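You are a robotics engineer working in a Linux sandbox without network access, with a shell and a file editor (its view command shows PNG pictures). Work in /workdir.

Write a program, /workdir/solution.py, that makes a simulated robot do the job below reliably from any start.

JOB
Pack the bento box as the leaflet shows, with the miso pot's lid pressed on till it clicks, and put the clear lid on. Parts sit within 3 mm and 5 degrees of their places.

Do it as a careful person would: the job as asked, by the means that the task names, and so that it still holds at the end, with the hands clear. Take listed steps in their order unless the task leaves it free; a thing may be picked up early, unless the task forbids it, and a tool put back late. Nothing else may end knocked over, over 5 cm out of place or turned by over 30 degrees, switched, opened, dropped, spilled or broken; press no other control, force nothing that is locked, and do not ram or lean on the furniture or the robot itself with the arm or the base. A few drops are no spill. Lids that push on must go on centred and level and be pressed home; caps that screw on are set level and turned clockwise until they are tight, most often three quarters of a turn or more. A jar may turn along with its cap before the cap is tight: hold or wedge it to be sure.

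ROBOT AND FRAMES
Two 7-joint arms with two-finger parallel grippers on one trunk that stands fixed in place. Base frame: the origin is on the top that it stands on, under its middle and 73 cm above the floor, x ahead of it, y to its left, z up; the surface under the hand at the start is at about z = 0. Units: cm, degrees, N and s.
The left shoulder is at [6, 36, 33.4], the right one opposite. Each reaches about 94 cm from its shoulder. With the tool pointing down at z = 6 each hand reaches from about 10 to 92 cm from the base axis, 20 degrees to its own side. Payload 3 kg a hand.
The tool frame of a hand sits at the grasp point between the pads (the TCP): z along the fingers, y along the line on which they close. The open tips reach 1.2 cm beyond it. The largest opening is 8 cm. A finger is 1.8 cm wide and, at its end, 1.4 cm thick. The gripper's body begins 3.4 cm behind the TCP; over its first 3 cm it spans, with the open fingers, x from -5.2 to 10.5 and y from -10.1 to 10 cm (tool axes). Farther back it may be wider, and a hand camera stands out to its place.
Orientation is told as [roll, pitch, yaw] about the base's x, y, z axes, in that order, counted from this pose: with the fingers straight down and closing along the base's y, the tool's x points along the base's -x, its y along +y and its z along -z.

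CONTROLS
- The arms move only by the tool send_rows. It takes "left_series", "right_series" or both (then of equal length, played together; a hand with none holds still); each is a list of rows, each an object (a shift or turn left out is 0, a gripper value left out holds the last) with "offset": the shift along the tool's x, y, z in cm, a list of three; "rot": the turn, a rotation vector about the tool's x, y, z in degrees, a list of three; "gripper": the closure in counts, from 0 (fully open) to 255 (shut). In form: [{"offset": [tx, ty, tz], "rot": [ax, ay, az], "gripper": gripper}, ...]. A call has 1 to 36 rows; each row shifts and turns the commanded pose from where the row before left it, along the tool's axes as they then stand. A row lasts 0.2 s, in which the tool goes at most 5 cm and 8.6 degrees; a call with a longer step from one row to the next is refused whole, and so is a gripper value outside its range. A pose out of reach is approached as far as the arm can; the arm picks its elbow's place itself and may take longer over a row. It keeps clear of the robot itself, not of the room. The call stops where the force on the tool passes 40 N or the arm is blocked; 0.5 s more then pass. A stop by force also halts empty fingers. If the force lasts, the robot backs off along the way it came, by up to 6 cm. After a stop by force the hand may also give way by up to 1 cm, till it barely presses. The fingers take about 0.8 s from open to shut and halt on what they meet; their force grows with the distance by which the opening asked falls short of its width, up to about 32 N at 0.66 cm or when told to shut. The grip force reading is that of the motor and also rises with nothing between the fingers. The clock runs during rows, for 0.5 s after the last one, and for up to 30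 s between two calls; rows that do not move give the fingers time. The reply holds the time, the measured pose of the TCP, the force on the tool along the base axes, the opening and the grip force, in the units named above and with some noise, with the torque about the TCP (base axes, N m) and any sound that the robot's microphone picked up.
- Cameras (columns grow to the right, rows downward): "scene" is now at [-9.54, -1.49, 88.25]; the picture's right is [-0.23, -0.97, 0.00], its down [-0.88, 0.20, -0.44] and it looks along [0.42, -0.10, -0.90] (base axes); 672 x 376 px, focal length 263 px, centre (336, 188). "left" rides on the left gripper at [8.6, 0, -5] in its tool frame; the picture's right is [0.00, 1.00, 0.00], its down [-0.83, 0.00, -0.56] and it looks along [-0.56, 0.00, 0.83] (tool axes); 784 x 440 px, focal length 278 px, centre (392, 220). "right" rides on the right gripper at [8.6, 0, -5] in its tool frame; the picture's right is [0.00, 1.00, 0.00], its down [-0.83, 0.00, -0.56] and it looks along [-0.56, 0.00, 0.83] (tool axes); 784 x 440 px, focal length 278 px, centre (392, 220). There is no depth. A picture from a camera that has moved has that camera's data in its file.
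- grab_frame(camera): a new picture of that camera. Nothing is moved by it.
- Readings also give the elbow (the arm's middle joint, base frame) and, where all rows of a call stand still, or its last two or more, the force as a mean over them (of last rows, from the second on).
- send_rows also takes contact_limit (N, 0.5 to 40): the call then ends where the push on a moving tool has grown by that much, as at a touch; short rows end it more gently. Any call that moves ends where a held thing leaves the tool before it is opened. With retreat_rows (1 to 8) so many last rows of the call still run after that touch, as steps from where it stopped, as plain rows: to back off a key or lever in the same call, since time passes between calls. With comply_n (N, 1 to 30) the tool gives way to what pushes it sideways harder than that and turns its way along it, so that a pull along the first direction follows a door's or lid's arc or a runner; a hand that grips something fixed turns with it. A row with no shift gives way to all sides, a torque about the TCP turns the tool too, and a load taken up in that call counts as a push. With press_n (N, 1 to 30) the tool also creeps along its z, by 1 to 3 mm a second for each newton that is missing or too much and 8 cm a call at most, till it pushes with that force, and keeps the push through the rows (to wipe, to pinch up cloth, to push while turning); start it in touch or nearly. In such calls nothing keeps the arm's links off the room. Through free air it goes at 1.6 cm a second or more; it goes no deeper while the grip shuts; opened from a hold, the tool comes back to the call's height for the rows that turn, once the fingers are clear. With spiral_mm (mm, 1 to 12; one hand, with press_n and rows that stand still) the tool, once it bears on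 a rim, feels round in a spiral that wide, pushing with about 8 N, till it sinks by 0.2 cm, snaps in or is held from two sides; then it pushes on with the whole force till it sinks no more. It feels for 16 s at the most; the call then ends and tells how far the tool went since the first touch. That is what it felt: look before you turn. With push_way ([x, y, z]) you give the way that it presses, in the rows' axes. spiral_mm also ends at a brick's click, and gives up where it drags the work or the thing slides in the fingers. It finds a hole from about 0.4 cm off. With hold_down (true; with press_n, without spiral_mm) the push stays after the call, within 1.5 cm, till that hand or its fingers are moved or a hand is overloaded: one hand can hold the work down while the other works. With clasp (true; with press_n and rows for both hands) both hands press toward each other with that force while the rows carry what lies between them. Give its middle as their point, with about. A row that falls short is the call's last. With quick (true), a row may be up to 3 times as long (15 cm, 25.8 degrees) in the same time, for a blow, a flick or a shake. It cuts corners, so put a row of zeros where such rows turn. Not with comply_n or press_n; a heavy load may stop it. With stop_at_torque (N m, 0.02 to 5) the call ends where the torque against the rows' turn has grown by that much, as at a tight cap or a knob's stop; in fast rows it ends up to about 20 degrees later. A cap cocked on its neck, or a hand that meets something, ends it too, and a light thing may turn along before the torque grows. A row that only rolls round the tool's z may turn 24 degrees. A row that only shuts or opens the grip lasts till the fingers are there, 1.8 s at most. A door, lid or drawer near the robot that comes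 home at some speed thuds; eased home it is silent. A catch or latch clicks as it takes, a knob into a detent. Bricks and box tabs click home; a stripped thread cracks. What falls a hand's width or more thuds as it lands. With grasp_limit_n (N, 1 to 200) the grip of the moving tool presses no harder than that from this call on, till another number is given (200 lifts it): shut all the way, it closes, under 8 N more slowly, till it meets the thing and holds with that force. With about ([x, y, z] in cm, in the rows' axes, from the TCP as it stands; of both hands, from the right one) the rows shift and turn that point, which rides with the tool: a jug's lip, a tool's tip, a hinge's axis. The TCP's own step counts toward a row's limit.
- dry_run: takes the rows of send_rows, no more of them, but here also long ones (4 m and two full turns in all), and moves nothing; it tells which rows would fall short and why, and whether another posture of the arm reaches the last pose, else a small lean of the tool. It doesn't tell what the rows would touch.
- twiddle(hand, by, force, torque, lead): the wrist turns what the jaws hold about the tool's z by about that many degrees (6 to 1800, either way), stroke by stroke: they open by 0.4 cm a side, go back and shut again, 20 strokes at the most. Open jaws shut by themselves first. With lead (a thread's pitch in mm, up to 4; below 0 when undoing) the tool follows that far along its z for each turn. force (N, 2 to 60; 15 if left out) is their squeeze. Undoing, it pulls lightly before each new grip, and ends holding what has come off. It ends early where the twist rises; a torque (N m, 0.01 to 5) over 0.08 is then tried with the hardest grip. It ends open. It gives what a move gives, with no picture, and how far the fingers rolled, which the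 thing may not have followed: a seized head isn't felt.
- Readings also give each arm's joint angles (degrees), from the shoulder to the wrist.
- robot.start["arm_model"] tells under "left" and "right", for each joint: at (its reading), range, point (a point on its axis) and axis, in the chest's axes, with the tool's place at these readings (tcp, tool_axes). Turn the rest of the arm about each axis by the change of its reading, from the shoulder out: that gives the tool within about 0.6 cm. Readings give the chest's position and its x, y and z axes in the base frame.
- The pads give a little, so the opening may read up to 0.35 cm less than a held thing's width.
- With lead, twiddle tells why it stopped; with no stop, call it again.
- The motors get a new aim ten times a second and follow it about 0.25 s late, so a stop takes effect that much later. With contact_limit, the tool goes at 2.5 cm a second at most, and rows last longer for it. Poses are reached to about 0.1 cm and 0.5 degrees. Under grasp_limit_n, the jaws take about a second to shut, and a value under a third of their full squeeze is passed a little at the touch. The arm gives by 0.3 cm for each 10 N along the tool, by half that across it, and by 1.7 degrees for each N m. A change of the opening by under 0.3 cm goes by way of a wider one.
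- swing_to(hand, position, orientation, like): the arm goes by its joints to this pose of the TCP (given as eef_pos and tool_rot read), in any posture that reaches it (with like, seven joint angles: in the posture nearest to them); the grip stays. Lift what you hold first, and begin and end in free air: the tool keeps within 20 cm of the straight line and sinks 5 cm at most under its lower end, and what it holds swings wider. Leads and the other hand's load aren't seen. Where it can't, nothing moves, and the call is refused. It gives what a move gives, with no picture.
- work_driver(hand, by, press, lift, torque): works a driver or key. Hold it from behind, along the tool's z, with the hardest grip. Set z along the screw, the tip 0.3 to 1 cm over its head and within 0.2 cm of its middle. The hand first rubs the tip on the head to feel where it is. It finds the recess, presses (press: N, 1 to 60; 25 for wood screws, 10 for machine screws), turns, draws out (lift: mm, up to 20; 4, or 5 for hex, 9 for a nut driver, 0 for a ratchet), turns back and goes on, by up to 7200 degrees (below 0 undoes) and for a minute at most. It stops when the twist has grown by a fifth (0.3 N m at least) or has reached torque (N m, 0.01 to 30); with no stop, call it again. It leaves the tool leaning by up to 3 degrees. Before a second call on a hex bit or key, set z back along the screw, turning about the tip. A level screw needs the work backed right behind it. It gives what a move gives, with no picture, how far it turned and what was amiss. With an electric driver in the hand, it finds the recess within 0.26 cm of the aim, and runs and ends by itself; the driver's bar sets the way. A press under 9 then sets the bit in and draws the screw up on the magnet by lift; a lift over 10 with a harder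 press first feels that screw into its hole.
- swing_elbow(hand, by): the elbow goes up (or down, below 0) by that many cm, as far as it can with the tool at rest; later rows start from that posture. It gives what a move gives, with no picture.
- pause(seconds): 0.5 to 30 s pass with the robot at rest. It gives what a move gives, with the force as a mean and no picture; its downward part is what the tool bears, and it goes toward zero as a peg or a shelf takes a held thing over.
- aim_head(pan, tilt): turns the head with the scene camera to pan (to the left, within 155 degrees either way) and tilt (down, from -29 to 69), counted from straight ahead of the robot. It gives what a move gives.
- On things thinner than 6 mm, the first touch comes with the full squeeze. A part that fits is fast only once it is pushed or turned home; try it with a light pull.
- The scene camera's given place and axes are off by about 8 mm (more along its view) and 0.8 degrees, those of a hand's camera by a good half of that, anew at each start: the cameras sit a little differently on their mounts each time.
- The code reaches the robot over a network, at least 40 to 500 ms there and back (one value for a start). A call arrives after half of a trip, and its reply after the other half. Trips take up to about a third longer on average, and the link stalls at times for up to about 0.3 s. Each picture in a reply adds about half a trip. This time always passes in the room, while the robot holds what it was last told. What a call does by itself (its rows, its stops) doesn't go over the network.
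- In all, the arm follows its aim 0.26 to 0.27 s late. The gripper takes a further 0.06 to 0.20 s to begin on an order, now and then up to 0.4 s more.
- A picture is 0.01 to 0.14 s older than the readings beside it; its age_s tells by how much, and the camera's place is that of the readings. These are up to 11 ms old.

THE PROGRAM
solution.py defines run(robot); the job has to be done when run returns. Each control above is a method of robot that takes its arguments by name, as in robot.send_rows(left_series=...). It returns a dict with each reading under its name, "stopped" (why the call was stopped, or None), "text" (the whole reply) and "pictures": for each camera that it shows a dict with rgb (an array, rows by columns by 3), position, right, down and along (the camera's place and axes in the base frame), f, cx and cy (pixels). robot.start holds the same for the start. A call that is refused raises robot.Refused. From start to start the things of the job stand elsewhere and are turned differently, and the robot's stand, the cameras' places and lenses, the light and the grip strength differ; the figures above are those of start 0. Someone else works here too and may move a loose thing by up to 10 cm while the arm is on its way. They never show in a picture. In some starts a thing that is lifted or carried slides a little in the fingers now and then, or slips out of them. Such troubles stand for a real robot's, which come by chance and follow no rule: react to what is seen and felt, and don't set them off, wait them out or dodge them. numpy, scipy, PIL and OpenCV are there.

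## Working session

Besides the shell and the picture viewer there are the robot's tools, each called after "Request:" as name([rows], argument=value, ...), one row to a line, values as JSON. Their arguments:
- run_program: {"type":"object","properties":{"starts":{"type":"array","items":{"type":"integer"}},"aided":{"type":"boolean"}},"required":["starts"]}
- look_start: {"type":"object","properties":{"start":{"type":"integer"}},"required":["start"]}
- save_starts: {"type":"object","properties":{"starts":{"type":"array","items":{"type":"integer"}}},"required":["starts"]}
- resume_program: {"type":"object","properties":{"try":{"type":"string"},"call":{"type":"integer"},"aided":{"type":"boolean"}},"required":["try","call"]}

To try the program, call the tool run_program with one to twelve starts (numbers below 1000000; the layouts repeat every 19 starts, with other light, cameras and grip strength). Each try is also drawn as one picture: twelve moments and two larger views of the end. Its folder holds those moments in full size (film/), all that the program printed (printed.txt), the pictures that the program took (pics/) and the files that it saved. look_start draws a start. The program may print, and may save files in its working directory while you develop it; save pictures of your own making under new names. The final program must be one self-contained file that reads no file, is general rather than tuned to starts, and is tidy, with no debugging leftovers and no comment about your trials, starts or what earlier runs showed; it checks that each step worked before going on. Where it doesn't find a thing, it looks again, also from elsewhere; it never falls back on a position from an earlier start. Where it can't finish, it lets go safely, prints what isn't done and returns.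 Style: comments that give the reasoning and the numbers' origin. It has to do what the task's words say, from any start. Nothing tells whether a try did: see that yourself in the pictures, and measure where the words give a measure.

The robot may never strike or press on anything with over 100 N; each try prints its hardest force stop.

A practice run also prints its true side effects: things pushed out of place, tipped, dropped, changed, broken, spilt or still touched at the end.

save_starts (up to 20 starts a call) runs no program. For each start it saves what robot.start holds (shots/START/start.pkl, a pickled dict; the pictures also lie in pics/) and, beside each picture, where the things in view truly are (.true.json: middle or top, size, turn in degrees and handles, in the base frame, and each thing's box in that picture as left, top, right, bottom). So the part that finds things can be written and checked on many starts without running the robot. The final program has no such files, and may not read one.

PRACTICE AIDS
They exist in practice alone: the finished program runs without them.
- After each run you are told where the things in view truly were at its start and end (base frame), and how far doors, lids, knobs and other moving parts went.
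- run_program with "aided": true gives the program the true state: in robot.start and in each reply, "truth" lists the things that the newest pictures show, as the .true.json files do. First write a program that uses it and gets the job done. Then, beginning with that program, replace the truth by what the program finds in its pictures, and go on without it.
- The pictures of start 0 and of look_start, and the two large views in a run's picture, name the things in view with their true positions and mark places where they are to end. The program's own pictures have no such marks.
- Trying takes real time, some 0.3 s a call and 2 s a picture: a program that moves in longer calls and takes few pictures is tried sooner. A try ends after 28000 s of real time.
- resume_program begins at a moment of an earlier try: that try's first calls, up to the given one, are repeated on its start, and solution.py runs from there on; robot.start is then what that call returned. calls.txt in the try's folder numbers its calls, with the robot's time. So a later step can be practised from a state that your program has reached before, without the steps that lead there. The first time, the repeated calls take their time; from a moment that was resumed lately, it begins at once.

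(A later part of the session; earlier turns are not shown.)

```bash
cd /workdir; cat src/00_head.py src/10_arm.py
```

```text
"""Packs the bento box as its leaflet shows. Units: cm, degrees, N."""
from collections import namedtuple
from dataclasses import dataclass
from itertools import product

import cv2
import numpy as np
from scipy.ndimage import gaussian_filter1d, minimum_filter1d
from scipy.optimize import least_squares
from scipy.spatial.transform import Rotation

# A thing's pose is [x, y, height of its foot, yaw]; a tool's pose is
# [x, y, z, yaw, pitch, roll], the pitch being a lean about the line on which it closes.


@dataclass(frozen=True)
class Part:
    name: str
    size: tuple          # along its own x, y and z; the fingers close along y
    period: int          # turn after which it is the same again; 0 for a round thing
    bite: float = 0.0    # how far the finger tips go down past its top
    force: float = 8.0   # squeeze: food is soft, the cups are thin
    drop: float = 0.0    # height from which it is let go in the box


@dataclass(eq=False)
class Thing:
    part: Part
    pose: np.ndarray
    place: np.ndarray = None   # in the box's frame, once it has been packed
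    fallen: bool = False       # whether it has ever slipped out of the fingers


# The fingers flare out 1.9 cm above their tips and would wedge against the box's wall,
# so the wide pieces are held by their top and let go a little above the floor.
BOX = Part('bento box', (24.4, 18.4, 4.8), 180)
LONG_DIVIDER = Part('long divider', (23.4, 0.4, 3.8), 180, 1.7, 200)
SHORT_DIVIDER = Part('short divider', (17.4, 0.4, 3.8), 180, 1.7, 200)
RICE = Part('rice roll', (3.0, 5.0, 3.0), 180, 0.9, 8, 0.25)
OMELETTE = Part('omelette slice', (3.2, 4.8, 2.4), 180, 0.75, 8, 0.45)
GREEN_CUP = Part('green side cup', (4.75, 4.75, 2.1), 0, 0.55, 5, 0.5)
ORANGE_CUP = Part('orange side cup', (4.75, 4.75, 2.1), 0, 0.55, 5, 0.5)
MEATBALL = Part('meatball', (3.1, 3.1, 2.8), 0, 1.55, 3)
TOMATO = Part('cherry tomato', (2.9, 2.9, 2.6), 0, 1.45, 6)
SUSHI = Part('sushi roll', (3.1, 3.1, 2.6), 360, 1.6, 6, 0.15)
POT = Part('miso pot', (2.8, 2.8, 2.6), 0, 1.6, 8, 0.15)
POT_LID = Part('pot lid', (3.1, 3.1, 1.1), 0, 0.8, 200)
CLEAR_LID = Part('bento lid', (25.4, 19.4, 3.3), 180, 1.3, 200)

FLOOR = 0.5        # the box's floor above the table
RIM = 4.8          # and its rim
CUP_RIM = 2.6      # a side cup's rim, in the box
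RACK = 1.0         # the dividers' foot in their rack
BOARD = 0.8        # the chopping board's top above the table
COVERED = 3.8      # the clear lid's foot when it is home on the box

DIVIDERS = (LONG_DIVIDER, SHORT_DIVIDER)
CUPS = (GREEN_CUP, ORANGE_CUP)
BALLS = (TOMATO, MEATBALL)
# What sits in or on another part, and how far above that part's foot.
SEATS = {MEATBALL: (ORANGE_CUP, 0.4), TOMATO: (GREEN_CUP, 0.4), POT_LID: (POT, 2.0)}

# The leaflet's steps in their order, each with its place as measured on the
# leaflet's plan: from the box's middle to the right, away from the reader, up, turn.
LEAFLET = [
    (LONG_DIVIDER, (0, 0, FLOOR, 0)),
    (SHORT_DIVIDER, (0, 0, FLOOR, 90)),
    (RICE, (-9.6, 4.5, FLOOR, 0)),
    (RICE, (-6.0, 4.5, FLOOR, 0)),
    (RICE, (-2.4, 4.5, FLOOR, 0)),
    (OMELETTE, (-8.3, -4.5, FLOOR, 0)),
    (OMELETTE, (-3.7, -4.5, FLOOR, 0)),
    (ORANGE_CUP, (8.7, 4.5, FLOOR, 0)),
    (GREEN_CUP, (3.3, 4.5, FLOOR, 0)),
    (MEATBALL, (8.7, 4.5, FLOOR + 0.4, 0)),
    (TOMATO, (3.3, 4.5, FLOOR + 0.4, 0)),
    (SUSHI, (2.4, -4.5, FLOOR, 0)),
    (SUSHI, (6.0, -4.5, FLOOR, 0)),
    (POT, (9.6, -4.5, FLOOR, 0)),
    (POT_LID, (9.6, -4.5, FLOOR + 2.0, 0)),
    (CLEAR_LID, (0, 0, COVERED, 0)),
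]


class Trouble(Exception):
    """A step that could not be done."""


def wrap(angle, period=360):
    return (angle + period / 2) % period - period / 2


def heading(yaw):
    return np.array([np.cos(np.radians(yaw)), np.sin(np.radians(yaw))])


def bearing(vector):
    return np.degrees(np.arctan2(vector[1], vector[0]))


def apart(a, b):
    """Distance between two places, seen from above."""
    return float(np.hypot(a[0] - b[0], a[1] - b[1]))


def placed(pose, points):
    """Points of a thing's own frame, in the base frame."""
    c, s = heading(pose[3])
    return np.asarray(points, float) @ np.array([[c, s, 0], [-s, c, 0], [0, 0, 1]]) + pose[:3]


def compose(pose, inner):
    """The pose of what sits at `inner` in the frame of a thing at `pose`."""
    return np.append(placed(pose, inner[:3]), pose[3] + inner[3])


def relative(pose, other):
    """The pose `other` in the frame of a thing at `pose`."""
    c, s = heading(pose[3])
    x, y, z = other[:3] - pose[:3]
    return np.array([c * x + s * y, c * y - s * x, z, other[3] - pose[3]])


# ------------------------------------------------------------------ the arms

SHOULDERS = {'left': np.array([6.0, 36.0, 33.4]), 'right': np.array([6.0, -36.0, 33.4])}
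CAMERA_MOUNT = np.array([8.62, 0.0, -5.05])
CAMERA_DOWN = 34.2   # the pitch at which a hand's camera looks straight down
TIP = 1.2            # the finger tips beyond the TCP
FARTHEST = 66.0      # x that the wrist's top may reach: the wall behind the leaflet is at 75
TRAVEL = 8.5         # TCP height at which the finger tips clear the box's rim by 2.5 cm


def tool_axes(yaw, pitch, roll=0.0):
    turn = Rotation.from_euler('xyz', [roll, pitch, yaw], degrees=True)
    return turn.as_matrix() @ np.diag([-1.0, 1.0, -1.0])


def tool_for_camera(x, y, z, yaw, pitch):
    """The tool's pose that puts its camera at x, y, z."""
    return np.r_[np.array([x, y, z]) - tool_axes(yaw, pitch) @ CAMERA_MOUNT, yaw, pitch, 0]


def overreach(tool):
    """How far the wrist, whose top is 31 behind the TCP, comes too near the back wall."""
    return max(tool[0] - 31 * tool_axes(*tool[3:])[0, 2] - FARTHEST, 0)


def raised(tool, z):
    return np.r_[tool[:2], z, tool[3:]]


def swung(tool, pivot, turn):
    """The tool's pose after a turn (a rotation vector in the base's axes) about a point."""
    rotation = Rotation.from_rotvec(turn, degrees=True)
    axes = rotation.as_matrix() @ tool_axes(*tool[3:]) @ tool_axes(0, 0)
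    roll, pitch, yaw = Rotation.from_matrix(axes).as_euler('xyz', degrees=True)
    return np.r_[pivot + rotation.apply(tool[:3] - pivot), tool[3] + wrap(yaw - tool[3]), pitch, roll]


def hand_blocks(opening):
    """The hand as blocks (lowest and highest corner) in the tool's frame, for y >= 0.

    The first three are the body, the electronics and the camera; the others make
    a finger, which is 1.4 thick and from 1.9 above its tip flares by 0.7 for each cm.
    """
    blocks = [[[-2.7, -1, -12], [2.7, 10.1, -3.4]],
              [[-5.7, -1, -12], [-2.7, 3.5, -5.2]],
              [[2.7, -1, -12], [11.0, 2.4, -5.7]]]
    for flare in (0, 0.15, 0.3, 0.45, 0.6, 0.75, 0.9, 1.2):
        lowest = TIP - (1.85 + flare / 0.7 if flare else 0)
        blocks.append([[-0.9, opening / 2, -3.4], [0.9, opening / 2 + 1.38 + flare, lowest]])
    return np.array(blocks)


class Arm:
    """One arm. Rows are steps from the commanded pose, so that pose is tracked here."""

    def __init__(self, robot, side):
        self.robot, self.side = robot, side
        self.sign = 1 if side == 'right' else -1
        self.shoulder = SHOULDERS[side]
        self.other_shoulder = SHOULDERS['left' if side == 'right' else 'right']
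        self.aim = np.zeros(6)
        self.holding = False
        self.clicks = 0
        self._read(robot.start)
        self._adopt()

    def _read(self, reply):
        def reading(name):
            return reply[f'{self.side}_{name}']
        roll, pitch, yaw = reading('tool_rot')
        self.at = np.r_[reading('eef_pos'), self.aim[3] + wrap(yaw - self.aim[3]), pitch, roll]
        self.opening = reading('opening')
        self.joints = reading('joint angles')
        text = reply.get('text', '')
        self.text = text  # DEV
        self.force = np.array(reply.get(f'{self.side}_mean force', reading('wrist_force')))  # DEV
        self.torque = np.array(reading('torque'))  # DEV
        self.clicks += any(line.startswith('heard') and ('snap' in line or 'click' in line)
                           for line in text.splitlines())
        if 'left the tool' in text or self.opening < 0.15:
            self.holding = False

    def _adopt(self):
        """After a stop, or a pose out of reach, the robot goes on from where it is."""
        self.aim = self.at.copy()

    def _rows(self, way, step, turn):
        """Rows through the poses of `way`, each with the pose that it ends at."""
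        rows, last, axes = [], self.aim, tool_axes(*self.aim[3:])
        for goal in way:
            start = last
            count = max(np.linalg.norm(goal[:3] - start[:3]) / step,
                        np.linalg.norm(goal[3:] - start[3:]) / turn, 1)
            for pose in np.linspace(start, goal, int(np.ceil(count)) + 1)[1:]:
                new_axes = tool_axes(*pose[3:])
                rot = Rotation.from_matrix(axes.T @ new_axes).as_rotvec(degrees=True)
                row = {'offset': (axes.T @ (pose[:3] - last[:3])).tolist(), 'rot': rot.tolist()}
                rows.append((row, pose))
                last, axes = pose, new_axes
        return rows

    def _send(self, rows, **options):
        reply = self.robot.send_rows(**{f'{self.side}_series': rows}, **options)
        self._read(reply)
        return reply['stopped']

    def move(self, *way, step=4.0, opening=None, **options):
        """Goes through the poses in straight lines. Tells whether it got to the last."""
        rows = self._rows([np.asarray(pose, float) for pose in way], step, turn=6.5)
        if opening is not None:
            # The fingers are empty; under a grasp limit they would close too slowly.
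            rows[0][0]['gripper'], options['grasp_limit_n'] = self._counts(opening), 200
        for first in range(0, len(rows), 36):
            batch = rows[first:first + 36]
            self.aim = batch[-1][1]
            stopped = self._send([row for row, _ in batch], **options)
            if (stopped or np.linalg.norm(self.at[:3] - self.aim[:3]) > 0.6
                    or np.abs(self.at[3:] - self.aim[3:]).max() > 3):
                self._adopt()
                return False
        return True

    def feel_to(self, goal, limit=3.0, step=0.5):
        """Goes slowly to `goal`, unless it touches something with `limit` first."""
        return self.move(self.aim + goal - self.at, step=step, contact_limit=limit)

    def trim(self, goal, within=0.06, level=0.12):
        """Takes out what is read to be left of the way to `goal`. Tells whether it moved freely.

        The joints stick and slip by about 1 mm, so a full correction would overshoot.
        """
        for _ in range(5 if level > 0.1 else 8):
            error = goal - self.at
            if np.hypot(*error[:2]) < within and abs(error[2]) < level and abs(error[3]) < 5 * within:
                break
            if not self.move(self.aim + 0.65 * error, contact_limit=3):
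                return False
        return True

    def drag(self, shift, force):
        """Moves by `shift` while pressing down; the first rows let the push build up."""
        self.move(*[self.aim] * 3, self.aim + shift, step=0.1, press_n=force)
        self._adopt()

    @staticmethod
    def _counts(opening):
        return int(round(255 * (1 - min(max(opening, 0), 8) / 8)))

    def open_to(self, opening):
        self.holding = False
        if self._send([{'gripper': self._counts(opening)}]):
            self._adopt()

    def shut(self, force):
        if self._send([{'gripper': 255}], grasp_limit_n=force):
            self._adopt()

    def rest(self, seconds=0.5):
        self._read(self.robot.pause(seconds=seconds))

    def azimuth(self, place):
        return bearing(place[:2] - self.shoulder[:2])

    def yaw_for(self, place, yaw):
        """`yaw` plus the whole turns that the last joint needs (its range: -209 to 119)."""
        middle = self.azimuth(place) + self.sign * 45
        return middle + wrap(yaw - middle)

    def reach(self, tool):
        """How far (cm) a pose lies within what the arm reaches with its elbow up.

        From the arm's model: the wrist is 20.7 behind the TCP and 8.8 to the side
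        of the tool's axis, and can be from 21.1 to 71.9 away from the shoulder.
        """
        along = tool_axes(*tool[3:])[:, 2]
        flange = tool[:3] - 20.7 * along - self.shoulder
        outward = np.append(flange[:2], 0)
        outward -= (outward @ along) * along
        wrist = np.linalg.norm(flange - 8.8 * outward / np.linalg.norm(outward))
        return min(wrist - 21.3, 70.5 - wrist)

    def ease(self, tool):
        """Like `reach`, with the last joint's range and the back wall counted in."""
        if overreach(tool) > 0.01:
            return -overreach(tool)
        return min(self.reach(tool), (150 - abs(tool[3] - self.azimuth(tool) - self.sign * 45)) / 10)

    def base_gap(self, tool):
        """How far the hand's body is from the axis of the other arm's base; it needs about 10 cm."""
        corners = np.array([[x, side * high[1], high[2]] for low, high in hand_blocks(0)[:3]
                            for x in (low[0], high[0]) for side in np.linspace(-1, 1, 5)])
        points = corners @ tool_axes(*tool[3:]).T + tool[:3]
        return np.hypot(*(points[:, :2] - self.other_shoulder[:2]).T).min()

    def eased(self, tool):
        """A pose shifted till it is in easy reach, and clear of the wall and the other arm's base."""
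        tool = tool - [overreach(tool), 0, 0, 0, 0, 0]
        for _ in range(40):
            if self.reach(tool) < 1.5:
                tool[:2] += heading(self.azimuth(tool)) * (1 if apart(tool, self.shoulder) < 50 else -1)
            elif self.base_gap(tool) < 12:
                tool[:2] += heading(bearing(tool[:2] - self.other_shoulder[:2]))
            else:
                break
        return tool

    def can_follow(self, *way):
        """Asks the robot whether all of this way is in reach and clear of itself."""
        rows = [row for row, _ in self._rows(way, step=25.0, turn=60.0)]
        return 'fall short' not in self.robot.dry_run(**{f'{self.side}_series': rows})['text']

    def route(self, start, goal, height=TRAVEL):
        """A way from one pose to another: up, across and down.

        It bends round the arm's own shoulder, which the tool can't come near. Near the
        other arm's base it goes straight in and out, and turns only from 25 cm off,
        where even the clear lid's corners pass.
        """
        height = max(height, min(start[2], goal[2]))
        rise, arrive = (raised(pose, max(height, pose[2])) for pose in (start, goal))
        leave, come = rise.copy(), arrive.copy()
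        for pose in (leave, come):
            away = pose[:2] - self.other_shoulder[:2]
            pose[:2] += heading(bearing(away)) * max(25 - np.hypot(*away), 0)
        across = np.linspace(leave, come, int(max(apart(leave, come) / 12, abs(come[3] - leave[3]) / 20)) + 2)
        nearest = min(apart(leave, self.shoulder), apart(come, self.shoulder), 40)
        for pose in across[1:-1]:
            pose[:2] += heading(self.azimuth(pose)) * max(nearest - apart(pose, self.shoulder), 0)
            pose[:] = self.eased(pose)
        way, last = [], start
        for pose in [rise, *across, arrive, goal]:
            if np.abs(pose - last).max() > 0.02:
                way.append(pose)
                last = pose
        return way or [goal]

    def travel(self, goal, height=TRAVEL, **options):
        return self.move(*self.route(self.aim, np.asarray(goal, float), height), **options)

    def rise(self, height=TRAVEL, step=1.5):
        """Goes straight up, to `height` and by 3 cm at least."""
        return self.move(raised(self.aim, max(height, self.aim[2] + 3)), step=step)

    def swing(self, x, y, z, yaw):
        """Goes by the joints to an upright pose, with the elbow in the upright plane through it.

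        The two links are 32.66 and 39.28 long. The hand has to be empty.
        """
        pose = np.array([x, y, z, yaw, 0, 0], float)
        azimuth, out, up = self.azimuth(pose), apart(pose, self.shoulder) - 8.8, z - 12.7
        span = min(np.hypot(out, up), 70)
        elbow = 206.8 - np.degrees(np.arccos((32.66**2 + 39.28**2 - span**2) / (2 * 32.66 * 39.28)))
        upper = bearing([up, out]) - 14.6 - np.degrees(
            np.arccos((32.66**2 + span**2 - 39.28**2) / (2 * 32.66 * span)))
        like = [self.sign * azimuth, upper, 0, elbow, 0, 180 - upper - elbow, self.sign * (azimuth - yaw)]
        self.rise(16, 4)
        try:
            self._read(self.robot.swing_to(hand=self.side, position=pose[:3].tolist(),
                                           orientation=[0, 0, float(wrap(yaw))],
                                           like=[float(angle) for angle in like]))
        except self.robot.Refused:
            return False
        self.at[3] = yaw + wrap(self.at[3] - yaw)
        self.aim = pose if np.abs(self.at - pose).max() < 1 else self.at.copy()
        return self.aim is pose

    def lift_elbow(self, sunk=40):
        """Near its shoulder the arm lets its elbow sink outward, where it could meet a wall."""
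        if abs(self.joints[2]) >= sunk:
            radius = np.clip(apart(self.aim, self.shoulder), 36, 65)
            place = self.shoulder[:2] + radius * heading(self.azimuth(self.aim))
            self.swing(*place, 22, self.yaw_for(place, self.aim[3]))

    def park(self):
        """Waits on its own side of the table, so high that the other arm passes below."""
        spot = np.r_[(50.0, -37, 58) if self.side == 'right' else (42.0, 46, 42), 0, 0, 0]
        if np.abs(self.aim - spot).max() < 1:
            return
        self.rise(16, 4)
        if not (self.travel(spot, height=16) or self.swing(*spot[:4])):
            raise Trouble(f'the {self.side} arm does not get out of the way')
```

```bash
cd /workdir; cat src/20_vision.py src/25_dev.py
```

```text
# ------------------------------------------------------------------ seeing

# Pictures are balanced so that the lit table has this colour, which makes rice white.
TABLE_COLOUR = np.array([0.89, 1.0, 0.95], np.float32)

# Colours as soft ranges (from none, to full, to full, to none) of hue, saturation, value.
ANY = (-999, -998, 998, 999)
PAINTS = {
    'dark': (ANY, ANY, (-2, -1, 0.32, 0.50)),
    'pitch': (ANY, ANY, (-2, -1, 0.13, 0.22)),
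    'nori': (ANY, (-2, -1, 0.22, 0.31), (-2, -1, 0.38, 0.55)),
    'grey': (ANY, (-2, -1, 0.045, 0.08), (0.36, 0.52, 9, 10)),
    'blush': ((-55, -35, 45, 70), (-2, -1, 0.14, 0.22), (0.36, 0.52, 9, 10)),
    'red': ((-28, -14, 9, 16), (0.26, 0.42, 2, 3), (0.06, 0.14, 9, 10)),
    'sheen': ((-40, -25, 8, 16), (0.06, 0.12, 2, 3), (0.85, 1.05, 9, 10)),
    'scarlet': ((0, 4, 14, 20), (0.45, 0.60, 2, 3), (0.10, 0.22, 9, 10)),
    'brown': ((4, 11, 27, 33), (0.16, 0.28, 0.68, 0.80), (0.04, 0.10, 0.80, 1.0)),
    'meat': ((4, 11, 27, 33), (0.16, 0.28, 0.68, 0.80), (0.04, 0.10, 0.50, 0.66)),
    'orange': ((15, 21, 33, 38), (0.42, 0.62, 2, 3), (0.10, 0.22, 9, 10)),
    'yellow': ((30, 36, 52, 62), (0.26, 0.40, 2, 3), (0.15, 0.30, 9, 10)),
    'green': ((60, 78, 125, 140), (0.20, 0.34, 2, 3), (0.05, 0.12, 9, 10)),
    'blue': ((200, 208, 232, 245), (0.46, 0.58, 2, 3), (0.10, 0.20, 9, 10)),
    'board': ((192, 200, 214, 222), (0.22, 0.30, 0.44, 0.52), (0.20, 0.32, 9, 10)),
    'table': ((70, 95, 165, 185), (0.04, 0.07, 0.16, 0.22), (0.35, 0.48, 9, 10)),
}
# White things turn pinkish in the light that the box's red floor throws back.
MIXTURES = {'white': ('grey', 'blush'), 'black': ('nori', 'pitch'), 'rice': ('white', 'black'),
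            'lacquer': ('red', 'sheen')}


class View:
    """A hand camera's picture with its place in the room."""

    def __init__(self, picture, tcp, mount, opening, load=0.0):
        self.raw = cv2.GaussianBlur(picture['rgb'].astype(np.float32), (0, 0), 0.7) + 1
        self.focal = picture['f']
        self.middle = np.array([picture['cx'], picture['cy']]) - 0.5   # as pixel indices
        axes = np.array([picture[k] for k in ('right', 'down', 'along')], float)
        c, s = heading(CAMERA_DOWN)
        self.tcp, self.tool = tcp, axes.T @ [[0, 1, 0], [-c, 0, -s], [-s, 0, c]]
        # The place given with a picture is about 1 mm aside from what the tool's
        # own reading implies, and it is that reading that the grip goes by.
        self.given = tcp + self.tool @ CAMERA_MOUNT, axes
        self.opening, self.load = opening, load   # how far a held thing reaches past the TCP
        self.rgb, self.hsv, self.paints = None, None, {}
        self.remount(mount)
        self.mask_fingers()

    def remount(self, mount):
        """`mount`: the camera's shift and turn from where it is said to be, in its own axes."""
        position, axes = self.given
        self.position = position + mount[:3] @ axes
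        self.axes = Rotation.from_rotvec(mount[3:], degrees=True).as_matrix().T @ axes

    def balance(self, table):
        self.rgb = self.raw * (TABLE_COLOUR / np.float32(table))
        self.hsv = cv2.cvtColor(self.rgb, cv2.COLOR_RGB2HSV)
        self.hsv[..., 0] = (self.hsv[..., 0] + 60) % 360 - 60

    def project(self, points):
        seen = (points - self.position) @ self.axes.T
        pixels = self.middle + self.focal * seen[..., :2] / np.maximum(seen[..., 2:], 0.5)
        return np.clip(pixels, -9000, 9000)

    def mask_fingers(self):
        """Sets `clear`, which is 1 where the fingers and their load don't hide the room."""
        clear = np.ones(self.raw.shape[:2], np.float32)
        # Each finger as two convex pieces, given by their sections (inner y, outer y, z).
        pieces = [[[x, side * (self.opening / 2 + y), z] for *ys, z in piece for y in ys for x in (-1, 1)]
                  for piece in (((0, 1.4, TIP), (0, 1.4, -0.6)), ((0, 1.4, -0.6), (1.5, 4.0, -4.5)))
                  for side in (-1, 1)]
        if self.load:
            pieces.append(list(product((-1.7, 1.7), (-self.opening / 2, self.opening / 2), (-0.5, self.load))))
        for corners in pieces:
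            hull = cv2.convexHull(self.project(np.array(corners) @ self.tool.T + self.tcp).astype(np.int32))
            cv2.fillConvexPoly(clear, hull, 0)
        self.clear = cv2.erode(clear, np.ones((7, 7)), borderValue=0)

    def paint(self, name):
        """How much each pixel is of this colour, from 0 to 1."""
        if name not in self.paints:
            if name in ('light', 'shade'):
                # These have no bounds: any step of a fifth in brightness makes an edge.
                share = np.log(self.hsv[..., 2]) * (1.5 if name == 'light' else -1.5)
            elif name in MIXTURES:
                share = np.minimum(sum(self.paint(part) for part in MIXTURES[name]), 1)
            else:
                share = 1
                for k, (a, b, c, d) in enumerate(PAINTS[name]):
                    value = self.hsv[..., k]
                    share = share * np.clip(np.minimum((value - a) / (b - a), (d - value) / (d - c)), 0, 1)
            self.paints[name] = share
        return self.paints[name]

    @staticmethod
    def sample(image, pixels):
        pixels = pixels.astype(np.float32)
        return cv2.remap(image, pixels[..., 0], pixels[..., 1], cv2.INTER_LINEAR)

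    def from_above(self, image, xs, ys, z):
        """The picture as a map of the level z; rows follow x and columns y."""
        grid = np.stack(np.meshgrid(xs, ys, [z], indexing='ij'), -1)[:, :, 0]
        return self.sample(image, self.project(grid))


def ring(a, b, z, corner=None):
    """Points round a rectangle with rounded corners (a circle if none is given), at height z."""
    corner = a / 2 if corner is None else corner
    directions = heading(np.arange(3.75, 360, 7.5)).T
    points = np.sign(directions) * [a / 2 - corner, b / 2 - corner] + corner * directions
    if a > 10:
        # A long side may pass behind the camera; it needs points on its visible part.
        points = np.vstack(np.linspace(points, np.roll(points, 1, 0), 10, endpoint=False))
    return np.c_[points, np.full(len(points), z)]


def turned(*profile):
    """Points on a round body, from (diameter, height) pairs."""
    return np.vstack([ring(width, width, z) for width, z in profile])


def ball(width, height):
    angles = np.radians(np.arange(-84, 90, 12))
    return turned(*zip(width * np.cos(angles), height / 2 * (1 + np.sin(angles))))


def slab(a, b, corner, low, high):
    return np.vstack([ring(a, b, low, corner), ring(a, b, high, corner)])


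def loaf(*profile):
    """Points on a rice roll, from the (width, y) of its rounded square sections."""
    sections = [ring(width, width, y, 0.75) for width, y in profile]
    return np.vstack(sections)[:, [0, 2, 1]] + [0, 0, 1.5]


def rounded(a, b, corner, low, high):
    """The band from `low` to `high` outside (below 0: inside) a rounded rectangle's edge."""
    def inside(x, y):
        dx, dy = np.abs(x) - a / 2 + corner, np.abs(y) - b / 2 + corner
        beyond = np.hypot(np.maximum(dx, 0), np.maximum(dy, 0)) + np.minimum(np.maximum(dx, dy), 0) - corner
        return (beyond >= low) & (beyond <= high)
    return inside


def disc(low, high):
    return rounded(0, 0, 0, low, high)


def blob(paint, z, a, b=None, corner=None):
    """The patches of a thing of one colour that stands free."""
    shape = (a, b or a, corner or a / 2)
    return [(paint, 1, z, rounded(*shape, -9, -0.15)), (paint, -0.8, z, rounded(*shape, 0.5, 1.1))]


def cup_look(paint):
    """Its floor may be filled, or mirror the lamp, so it is known by its wall alone."""
    return Look([(paint, 1, 1.8, disc(1.7, 2.15)), (paint, -0.8, 1.5, disc(2.75, 3.35))],
                [(paint, turned((3.9, 0), (4.7, 2.0)))], lumps=0.08)


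def divider_look(length):
    """Its sides mirror the table, so it is known by its top edge alone."""
    return Look([('lacquer', 1, 3.8, rounded(length, 0.36, 0, -9, 0)),
                 ('lacquer', -0.5, 3.8, lambda x, y: (abs(abs(x) - length / 2 - 1.5) < 1) & (abs(y) < 0.4)),
                 ('lacquer', -0.5, 3.4, lambda x, y: (abs(x) < length / 2) & (abs(abs(y) - 1.8) < 0.3))],
                [('lacquer', ring(length, 0.4, 3.8, 0.01))])


# How each thing looks, as measured in close pictures. `patches` (colour, weight, height,
# region seen from above) find it roughly; `bodies` (colour, points of a convex body)
# give the outlines that are then fitted to the picture's edges. `plain` is the share of
# these outlines that shows, where bodies hide each other or the ground is of the same
# colour, and `lumps` is how far the real outline strays from them.
Look = namedtuple('Look', 'patches bodies plain lumps', defaults=[1.0, 0.0])
LOOKS = {
    BOX: Look([('dark', 0.8, 4.8, rounded(24.4, 18.4, 0.8, -0.7, -0.1)),
               ('dark', -0.7, 4.0, rounded(24.4, 18.4, 0.8, 0.8, 1.6)),
               ('red', 0.4, 0.5, rounded(24.4, 18.4, 0.8, -9, -2))],
              [('dark', np.vstack([ring(23.8, 17.8, 0, 0.8), ring(24.42, 18.42, 4.55, 0.8),
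                                   ring(24.3, 18.3, 4.68, 0.8)]))]),
    CLEAR_LID: Look([('dark', 0.7, 1.0, rounded(25.4, 19.4, 0, -0.45, 0)),
                     ('dark', 0.4, 3.0, rounded(6, 1.2, 0, -9, -0.1)),
                     ('dark', -0.7, 1.0, rounded(25.4, 19.4, 0, -2.4, -1.4)),
                     ('dark', -0.4, 1.0, rounded(25.4, 19.4, 0, 0.8, 1.4))],
                    [('dark', slab(25.35, 19.33, 0.01, 0, 1.27))]),
    LONG_DIVIDER: divider_look(23.4),
    SHORT_DIVIDER: divider_look(17.4),
    RICE: Look([('black', 0.5, 2.4, rounded(2.4, 1.7, 0, -9, 0)),
                ('white', 0.5, 2.4, lambda x, y: (abs(x) < 1.1) & (abs(y - 1.7) < 0.5)),
                ('white', 0.5, 2.4, lambda x, y: (abs(x) < 1.1) & (abs(y + 1.7) < 0.5)),
                ('white', -0.5, 2.4, rounded(2.4, 1.7, 0, -9, 0)),
                ('rice', -0.4, 1.8, lambda x, y: (abs(x) < 1.5) & (abs(abs(y) - 3.3) < 0.4))],
               [('white', loaf((2.1, -2.36), (2.82, -2.06), (2.82, -1.0))),
                ('white', loaf((2.1, 2.36), (2.82, 2.06), (2.82, 1.0))),
                ('black', loaf((2.88, -0.98), (2.88, 0.98)))], 0.7, 0.08),
    OMELETTE: Look(blob('yellow', 1.5, 3.2, 4.8, 1.2),
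                   [('yellow', slab(3.11, 4.7, 1.17, 0.04, 2.32))], lumps=0.13),
    SUSHI: Look([('white', 1.1, 2.6, disc(0.7, 1.3)), ('white', -0.9, 2.6, disc(1.7, 2.1)),
                 ('white', -0.2, 2.6, disc(0, 0.4)), ('brown', -0.6, 2.6, disc(0.6, 1.0))],
                [('light', turned((2.92, 2.55)))]),
    POT: Look([('brown', 0.6, 2.6, disc(0, 0.9)), ('white', 0.5, 2.6, disc(1.1, 1.4)),
               ('brown', -0.8, 2.6, disc(1.3, 1.8))],
              [('brown', turned((2.0, 2.58)))]),
    POT_LID: Look(blob('blue', 0.7, 3.1), [('blue', turned((3.06, 0), (3.06, 1.0)))]),
    GREEN_CUP: cup_look('green'),
    ORANGE_CUP: cup_look('orange'),
    TOMATO: Look(blob('scarlet', 1.3, 2.9), [('scarlet', ball(2.82, 2.55))]),
    MEATBALL: Look([('meat', 1.15, 1.4, disc(0, 1.3)), ('meat', -0.4, 1.4, disc(1.95, 2.55))],
                   [('shade', ball(3.0, 2.75))], 0.85, 0.13),
}


def likeness(view, part, pose):
    """How well the colours at a pose agree with the part's patches: about 1 at best."""
    reach = max(part.size[:2]) / 2 + 2.6
    x, y = np.mgrid[-reach:reach:0.17, -reach:reach:0.17]
    score = 0.0
    for paint, weight, z, inside in LOOKS[part].patches:
        within = inside(x, y)
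        pixels = view.project(placed(pose, np.c_[x[within], y[within], np.full(within.sum(), z)]))
        seen = view.sample(view.clear, pixels[None])
        score += weight * (view.sample(view.paint(paint), pixels[None]) * seen).sum() / max(seen.sum(), 0.3 * seen.size)
    return score


def matches(view, part, middle, radius, foot):
    """Rough poses of `part` within `radius` of a place, the likeliest first."""
    large = part.size[0] > 10
    cell = 0.3 if large else 0.2
    half = int((np.hypot(*part.size[:2]) / 2 + 2.2) / cell)
    steps = np.arange(-int(radius / cell) - half, int(radius / cell) + half + 1) * cell
    dx, dy = np.mgrid[-half:half + 1, -half:half + 1] * cell
    patches = LOOKS[part].patches
    maps = [view.from_above(view.paint(paint) * view.clear, middle[0] + steps, middle[1] + steps, foot + z)
            for paint, _, z, _ in patches]
    best = np.full((len(steps), len(steps)), -9.0, np.float32)
    best_yaw = np.zeros_like(best)
    for yaw in np.arange(-180, 0, 3 if large else 10) if part.period == 180 else [-90]:
        c, s = heading(yaw)
        score = 0
        for image, (_, weight, _, inside) in zip(maps, patches):
            kernel = inside(c * dx + s * dy, c * dy - s * dx).astype(np.float32)
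            score = score + cv2.filter2D(image, -1, kernel * (weight / max(kernel.sum(), 1)))
        best_yaw[score > best] = yaw
        best = np.maximum(best, score)
    best[np.hypot(*np.meshgrid(steps, steps)) > radius] = -9
    found = []
    while len(found) < 8 and best.max() > 0.3:
        i, j = np.unravel_index(best.argmax(), best.shape)
        found.append(np.array([middle[0] + steps[i], middle[1] + steps[j], foot, best_yaw[i, j]]))
        cv2.circle(best, (int(j), int(i)), int(2.2 / cell), -9, -1)
    return found


def outline(view, pose, body):
    """Points of a convex body along its outline, 3 pixels apart, with outward normals."""
    body = body[(placed(pose, body) - view.position) @ view.axes[2] > 2]
    if len(body) < 3:
        return np.zeros((0, 3)), np.zeros((0, 2))
    pixels = view.project(placed(pose, body))
    order = cv2.convexHull(pixels.astype(np.float32), returnPoints=False)[:, 0]
    order = np.append(order, order[0])
    sides = np.diff(pixels[order], axis=0)
    lengths = np.hypot(*sides.T) + 1e-9
    run = np.append(0, np.cumsum(lengths))
    stops = np.linspace(0, run[-1], int(max(run[-1] / 3, 24)), endpoint=False)
    k = np.searchsorted(run, stops, side='right') - 1
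    share = ((stops - run[k]) / lengths[k])[:, None]
    points = body[order[k]] * (1 - share) + body[order[k + 1]] * share
    within = (np.abs(view.project(placed(pose, points)) - view.middle) < view.middle).all(1)
    return points[within], (sides[k] / lengths[k, None])[within, ::-1] * [1, -1]


# For each visible point of an outline: the point, the outline's normal and the picture's
# edge that was found along it. `visible` also lists the points that found none.
Edges = namedtuple('Edges', 'view points normals pixels visible')


def find_edges(view, pose, bodies, reach):
    """Looks up to `reach` cm to both sides of the outlines for where their colour ends."""
    parts = [[np.zeros((0, n)) for n in (3, 2, 2, 3)]]
    for paint, body in bodies:
        points, normals = outline(view, pose, body)
        if not len(points):
            continue
        pixels = view.project(placed(pose, points))
        span = np.clip(reach * pixels_per_cm(view, pose), 2.5, 30)
        offsets = np.arange(-np.ceil(span) - 2.5, np.ceil(span) + 2.6, 0.5)
        lines = pixels[:, None] + normals[:, None] * offsets[:, None]
        colours, share = view.sample(view.rgb, lines), view.sample(view.paint(paint), lines)
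        visible = view.sample(view.clear, lines[:, len(offsets) // 2 - 4:][:, :9]).min(1) > 0.5
        if paint == 'dark':
            # Black lacquer has dashes of light along its edges, and its walls mirror the
            # table: take the darkest of neighbouring lines, and the upper edges alone.
            colours = minimum_filter1d(colours, 7, axis=0, mode='wrap')
            share = -minimum_filter1d(-share, 7, axis=0, mode='wrap')
            visible &= points[:, 2] > 0.9 * body[:, 2].max()
        step = np.linalg.norm(colours[:, 2:] - colours[:, :-2], axis=2)[:, 3:-3]
        strength = step * np.clip(share[:, :-8] - share[:, 8:], 0, 1)
        offsets = offsets[4:-4]
        k = (strength * np.exp(-0.5 * (offsets / span) ** 2))[:, 1:-1].argmax(1) + 1
        rows = np.arange(len(k))
        good = (strength[rows, k] > 0.012) & (share[rows, k] - share[rows, k + 8] > 0.3)
        # The edge is the middle of the steepest stretch next to that place.
        near = np.abs(np.arange(len(offsets)) - k[:, None]) <= 3
        weights = np.maximum(step * near - 0.6 * (step * near).max(1, keepdims=True), 0) + 1e-12
        shift = weights @ offsets / weights.sum(1)
        keep = good & visible
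        parts.append((points[keep], normals[keep], (pixels + normals * shift[:, None])[keep], points[visible]))
    return Edges(view, *map(np.vstack, zip(*parts)))


def misfit(edges, pose):
    """Pixels by which the outline at this pose misses each edge."""
    return ((edges.view.project(placed(pose, edges.points)) - edges.pixels) * edges.normals).sum(1)


def pixels_per_cm(view, pose):
    return view.focal / np.linalg.norm(view.position - pose[:3])


def support(edges, pose, part, strict=True):
    """The share of the visible outline that lies on an edge of the picture.

    A frame's long sides still fit when it has slid along them, so strictly
    its sides and its ends are counted apart, and the worse of them tells.
    """
    slack = max(1.5, 1.5 * LOOKS[part].lumps * pixels_per_cm(edges.view, pose))
    close = edges.points[np.abs(misfit(edges, pose)) < slack]
    if not (strict and part in (BOX, CLEAR_LID)):
        return min(len(close) / max(len(edges.visible), 1) / LOOKS[part].plain, 1)
    ends = [np.abs(points[:, 0]) - np.abs(points[:, 1]) > 3 for points in (close, edges.visible)]
    return min((ends[0] == end).sum() / max((ends[1] == end).sum(), 20) for end in (True, False))


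def fit(view, part, pose, free=(0, 1, 3), reach=0.6, strict=True):
    """Moves the `free` numbers of a pose till the outlines lie on the picture's edges.

    Gives the pose and its support.
    """
    pose, free, look = np.array(pose, float), list(free), LOOKS[part]
    for reach in (reach, reach * 0.6, min(reach * 0.35, 0.2), 0.15):
        edges = find_edges(view, pose, look.bodies, max(reach, 2 * look.lumps))
        if len(edges.points) < 10:
            return pose, 0.0

        def residuals(change):
            moved = pose.copy()
            moved[free] += change
            # The small pull keeps in place what the visible edges leave open.
            return np.append(misfit(edges, moved), 0.2 * change)
        scale = max(0.5 + 3 * (reach - 0.15), look.lumps * pixels_per_cm(view, pose))
        pose[free] += least_squares(residuals, np.zeros(len(free)), loss='cauchy',
                                    f_scale=scale, max_nfev=12).x
    return pose, support(edges, pose, part, strict)


def filling_turn(view, pose):
    """A sushi roll's yaw: the way from its green filling to its orange one. None if unseen."""
    steps = np.arange(-0.9, 0.91, 0.05)
    offsets = np.stack(np.meshgrid(steps, steps, indexing='ij'), -1)
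    colour = view.from_above(view.rgb, pose[0] + steps, pose[1] + steps, pose[2] + 2.57)
    warmth = (colour[..., 0] - colour[..., 1]) / (colour.max() + 1e-6)
    middles = []
    for side in (-warmth, warmth):
        weight = np.maximum(side - side.max() / 2, 0)
        if not side.max() > 0.06:
            return None
        middles.append(np.tensordot(weight, offsets) / weight.sum())
    return bearing(middles[1] - middles[0])


def between_ends(view, part, pose):
    """A divider's pose slid to midway between its ends. None unless both are seen.

    Glare can pale an end too much for `fit`, but it stays redder than the table.
    """
    shifts, falls = np.arange(-3, 3.01, 0.02), []
    for end in (-1, 1):
        line = np.c_[end * part.size[0] / 2 + shifts, 0 * shifts, 0 * shifts + part.size[2]]
        pixels = view.project(placed(pose, line))[None]
        red, green, _ = view.sample(view.rgb, pixels)[0].T + 1e-3
        fall = -end * gaussian_filter1d((red - green) / (red + green), 5, order=1)
        falls.append(np.maximum(fall, 0) * view.sample(view.clear, pixels)[0])
    both = np.sqrt(falls[0] * falls[1])
    return compose(pose, np.array([shifts[both.argmax()], 0, 0, 0])) if both.max() > 0.004 else None


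def table_colour(view, known=None):
    """The lit table's colour in this picture: the commonest tint on the work area.

    Once a camera's tint is known, only the brightness is measured again.
    """
    colours = view.from_above(view.raw * view.clear[..., None],
                              np.arange(8, 56, 0.5), np.arange(-48, 48, 0.5), 0).reshape(-1, 3)
    colours = colours[colours.min(1) > 25]
    tints = np.log(colours[:, [0, 2]] / colours[:, [1]])
    if known is None:
        counts, reds, blues = np.histogram2d(*tints.T, bins=60, range=[[-0.6, 0.6]] * 2)
        i, j = np.unravel_index(cv2.GaussianBlur(counts, (0, 0), 1).argmax(), counts.shape)
        tint = np.array([reds[i], blues[j]]) + 0.01
    else:
        tint = np.log(known[[0, 2]] / known[1])
    table = colours[np.hypot(*(tints - tint).T) < 0.04]
    if len(table) < 100:
        return known
    lit = np.median(table[table[:, 1] >= np.median(table[:, 1])], axis=0)
    return lit if known is None else known * lit[1] / known[1]


def calibrate(views, box):
    """The camera's true mount, from pictures of the box taken with the hand turned.

    Gives the mount, the box's pose and how well the worst picture agrees with both.
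    """
    mount = np.zeros(6)
    poses = [fit(view, BOX, box, free=(0, 1, 2, 3), reach=1.5)[0] for view in views]
    for reach in (0.2, 0.2, 0.15):
        found = [find_edges(view, pose, LOOKS[BOX].bodies, reach) for view, pose in zip(views, poses)]

        def residuals(x):
            for view in views:
                view.remount(x[:6])
            return np.concatenate([misfit(edges, np.array([x[6], x[7], 0, x[8]])) for edges in found]
                                  + [0.5 * x[:6]])
        x = np.r_[mount, box[[0, 1, 3]]]
        for scale in (4, 0.5):
            x = least_squares(residuals, x, loss='cauchy', f_scale=scale, max_nfev=25).x
        residuals(x)
        mount, box = x[:6], np.array([x[6], x[7], 0, x[8]])
        poses = [box] * len(views)
    for view in views:
        view.mask_fingers()
    return mount, box, min(support(edges, box, BOX, strict=False) for edges in found)


import pickle,sys,traceback
np.set_printoptions(suppress=True,precision=2,linewidth=250)
TRACE=open('trace.txt','w',buffering=1)
NOTES=open('notes.txt','w',buffering=1)
def note(*a): print(*[('%.2f'%x if isinstance(x,float) else x) for x in a if x is not None],file=NOTES)
class Dev:
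    def __init__(s): s.log=[];s.T=None;s.tag=None;s.calls=0;s.clock=0
    def wrap(s,robot):
        class R:
            Refused=robot.Refused;start=robot.start
            def __getattr__(_,n):
                def call(**k):
                    s.calls+=1;r=getattr(robot,n)(**k);s.clock=r.get('clock',s.clock)
                    try:
                        fr=[x.name for x in traceback.extract_stack()[-8:-1] if x.name not in('_send','move','<listcomp>','<genexpr>')][-3:];me=sys._getframe(1).f_locals.get('self');me=me if isinstance(me,Arm) else me.arm;sd=me.side
                        if n=='dry_run': print(s.calls,n,sd,'/'.join(fr),r['text'][:600].replace('\n',' | '),file=TRACE)
                        elif n!='grab_frame':
                            at=np.r_[r[sd+'_eef_pos'],r[sd+'_tool_rot'][::-1]];e=at-me.aim;e[3]=wrap(e[3])
                            print(s.calls,'t%.0f'%s.clock,n[:5],sd[0],'/'.join(fr),'n%d'%len(k.get(sd+'_series',[])),'at',at.round(1),'e',e,'o%.2f'%r[sd+'_opening'],'F',np.round(r[sd+'_wrist_force'],1),'J',np.round(r[sd+'_joint angles']).astype(int),s.extra(r,300),file=TRACE)
                    except Exception as x: print(s.calls,n,'trace failed',repr(x),file=TRACE)
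                    if n=='grab_frame':
                        s.T=r.get('truth');f=sys._getframe(1);P=f.f_locals['self'];a=P.arm
                        names=[x.name for x in traceback.extract_stack()[-6:-1] if x.name not in('look','look_from','look_down_on','<listcomp>','mark')]
                        s.log.append(dict(tag=s.tag or names[-1],side=a.side,truth=s.T or [],at=a.at,opening=a.opening,holding=a.holding,mount=P.mounts.get(a.side),box=P.box,call=s.calls,colour=P.colours.get(a.side),things=[(t.part.name,t.pose.copy()) for t in P.things]));s.tag=None
                        pickle.dump(s.log,open('log.pkl','wb'));note('   [pic %d call %d t %.0f %s]'%(len(s.log)-1,s.calls,s.clock,s.log[-1]['tag']))
                    elif 'heard' in r.get('text','') or (r.get('stopped') and 'as much as was asked' not in r.get('text','')): note('   <%d>'%s.calls,s.extra(r))
                    return r
                return call
        return R()
    def extra(s,a,n=110):
        t=a['text'] if isinstance(a,dict) else a.text
        return ' | '.join(l[:n].replace('; the commanded pose is now the measured one','') for l in t.split('\n') if not l.startswith(('left','right','chest','head','clock','truth','stops so far')))
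    def true(s,part,near):
        c=[t for t in s.T or [] if t['name']==part.name]
        if not c: return None,None
        t=min(c,key=lambda t:apart(t['centre'],near));return np.array([*t['centre'][:2],t['foot_top_z'][0],t['yaw']],float),t
    def error(s,part,pose):
        p,t=s.true(part,pose)
        if p is None: return None
        e=pose-p;e[3]=wrap(e[3],part.period) if part.period else 0
        return 'err %s'%e+(' tilt %d'%t['tilt'] if t['tilt']>1 else '')
    def slide(s,arm,part,held):
        p,t=s.true(part,arm.at)
        if p is None: return None
        e=relative(arm.at[:4],p)-held;e[3]=wrap(e[3],part.period) if part.period else 0
        return 'slide %s tilt %d'%(e,t['tilt'])
    def result(s,part,pose,place,box):
        p,t=s.true(part,pose);b,_=s.true(BOX,pose)
        if p is None or b is None: return None
        b[3]=-90+wrap(b[3]+90,180);b[3]=np.clip(box[3],b[3]-.5,b[3]+.5);e=relative(b,p)-place;e[3]=wrap(e[3],part.period) if part.period else 0
        return '%s tilt %d top %.1f'%(e,t['tilt'],t['foot_top_z'][1])
    def mark(s,P,tag): s.tag=tag;P.look()
DEV=Dev()
```

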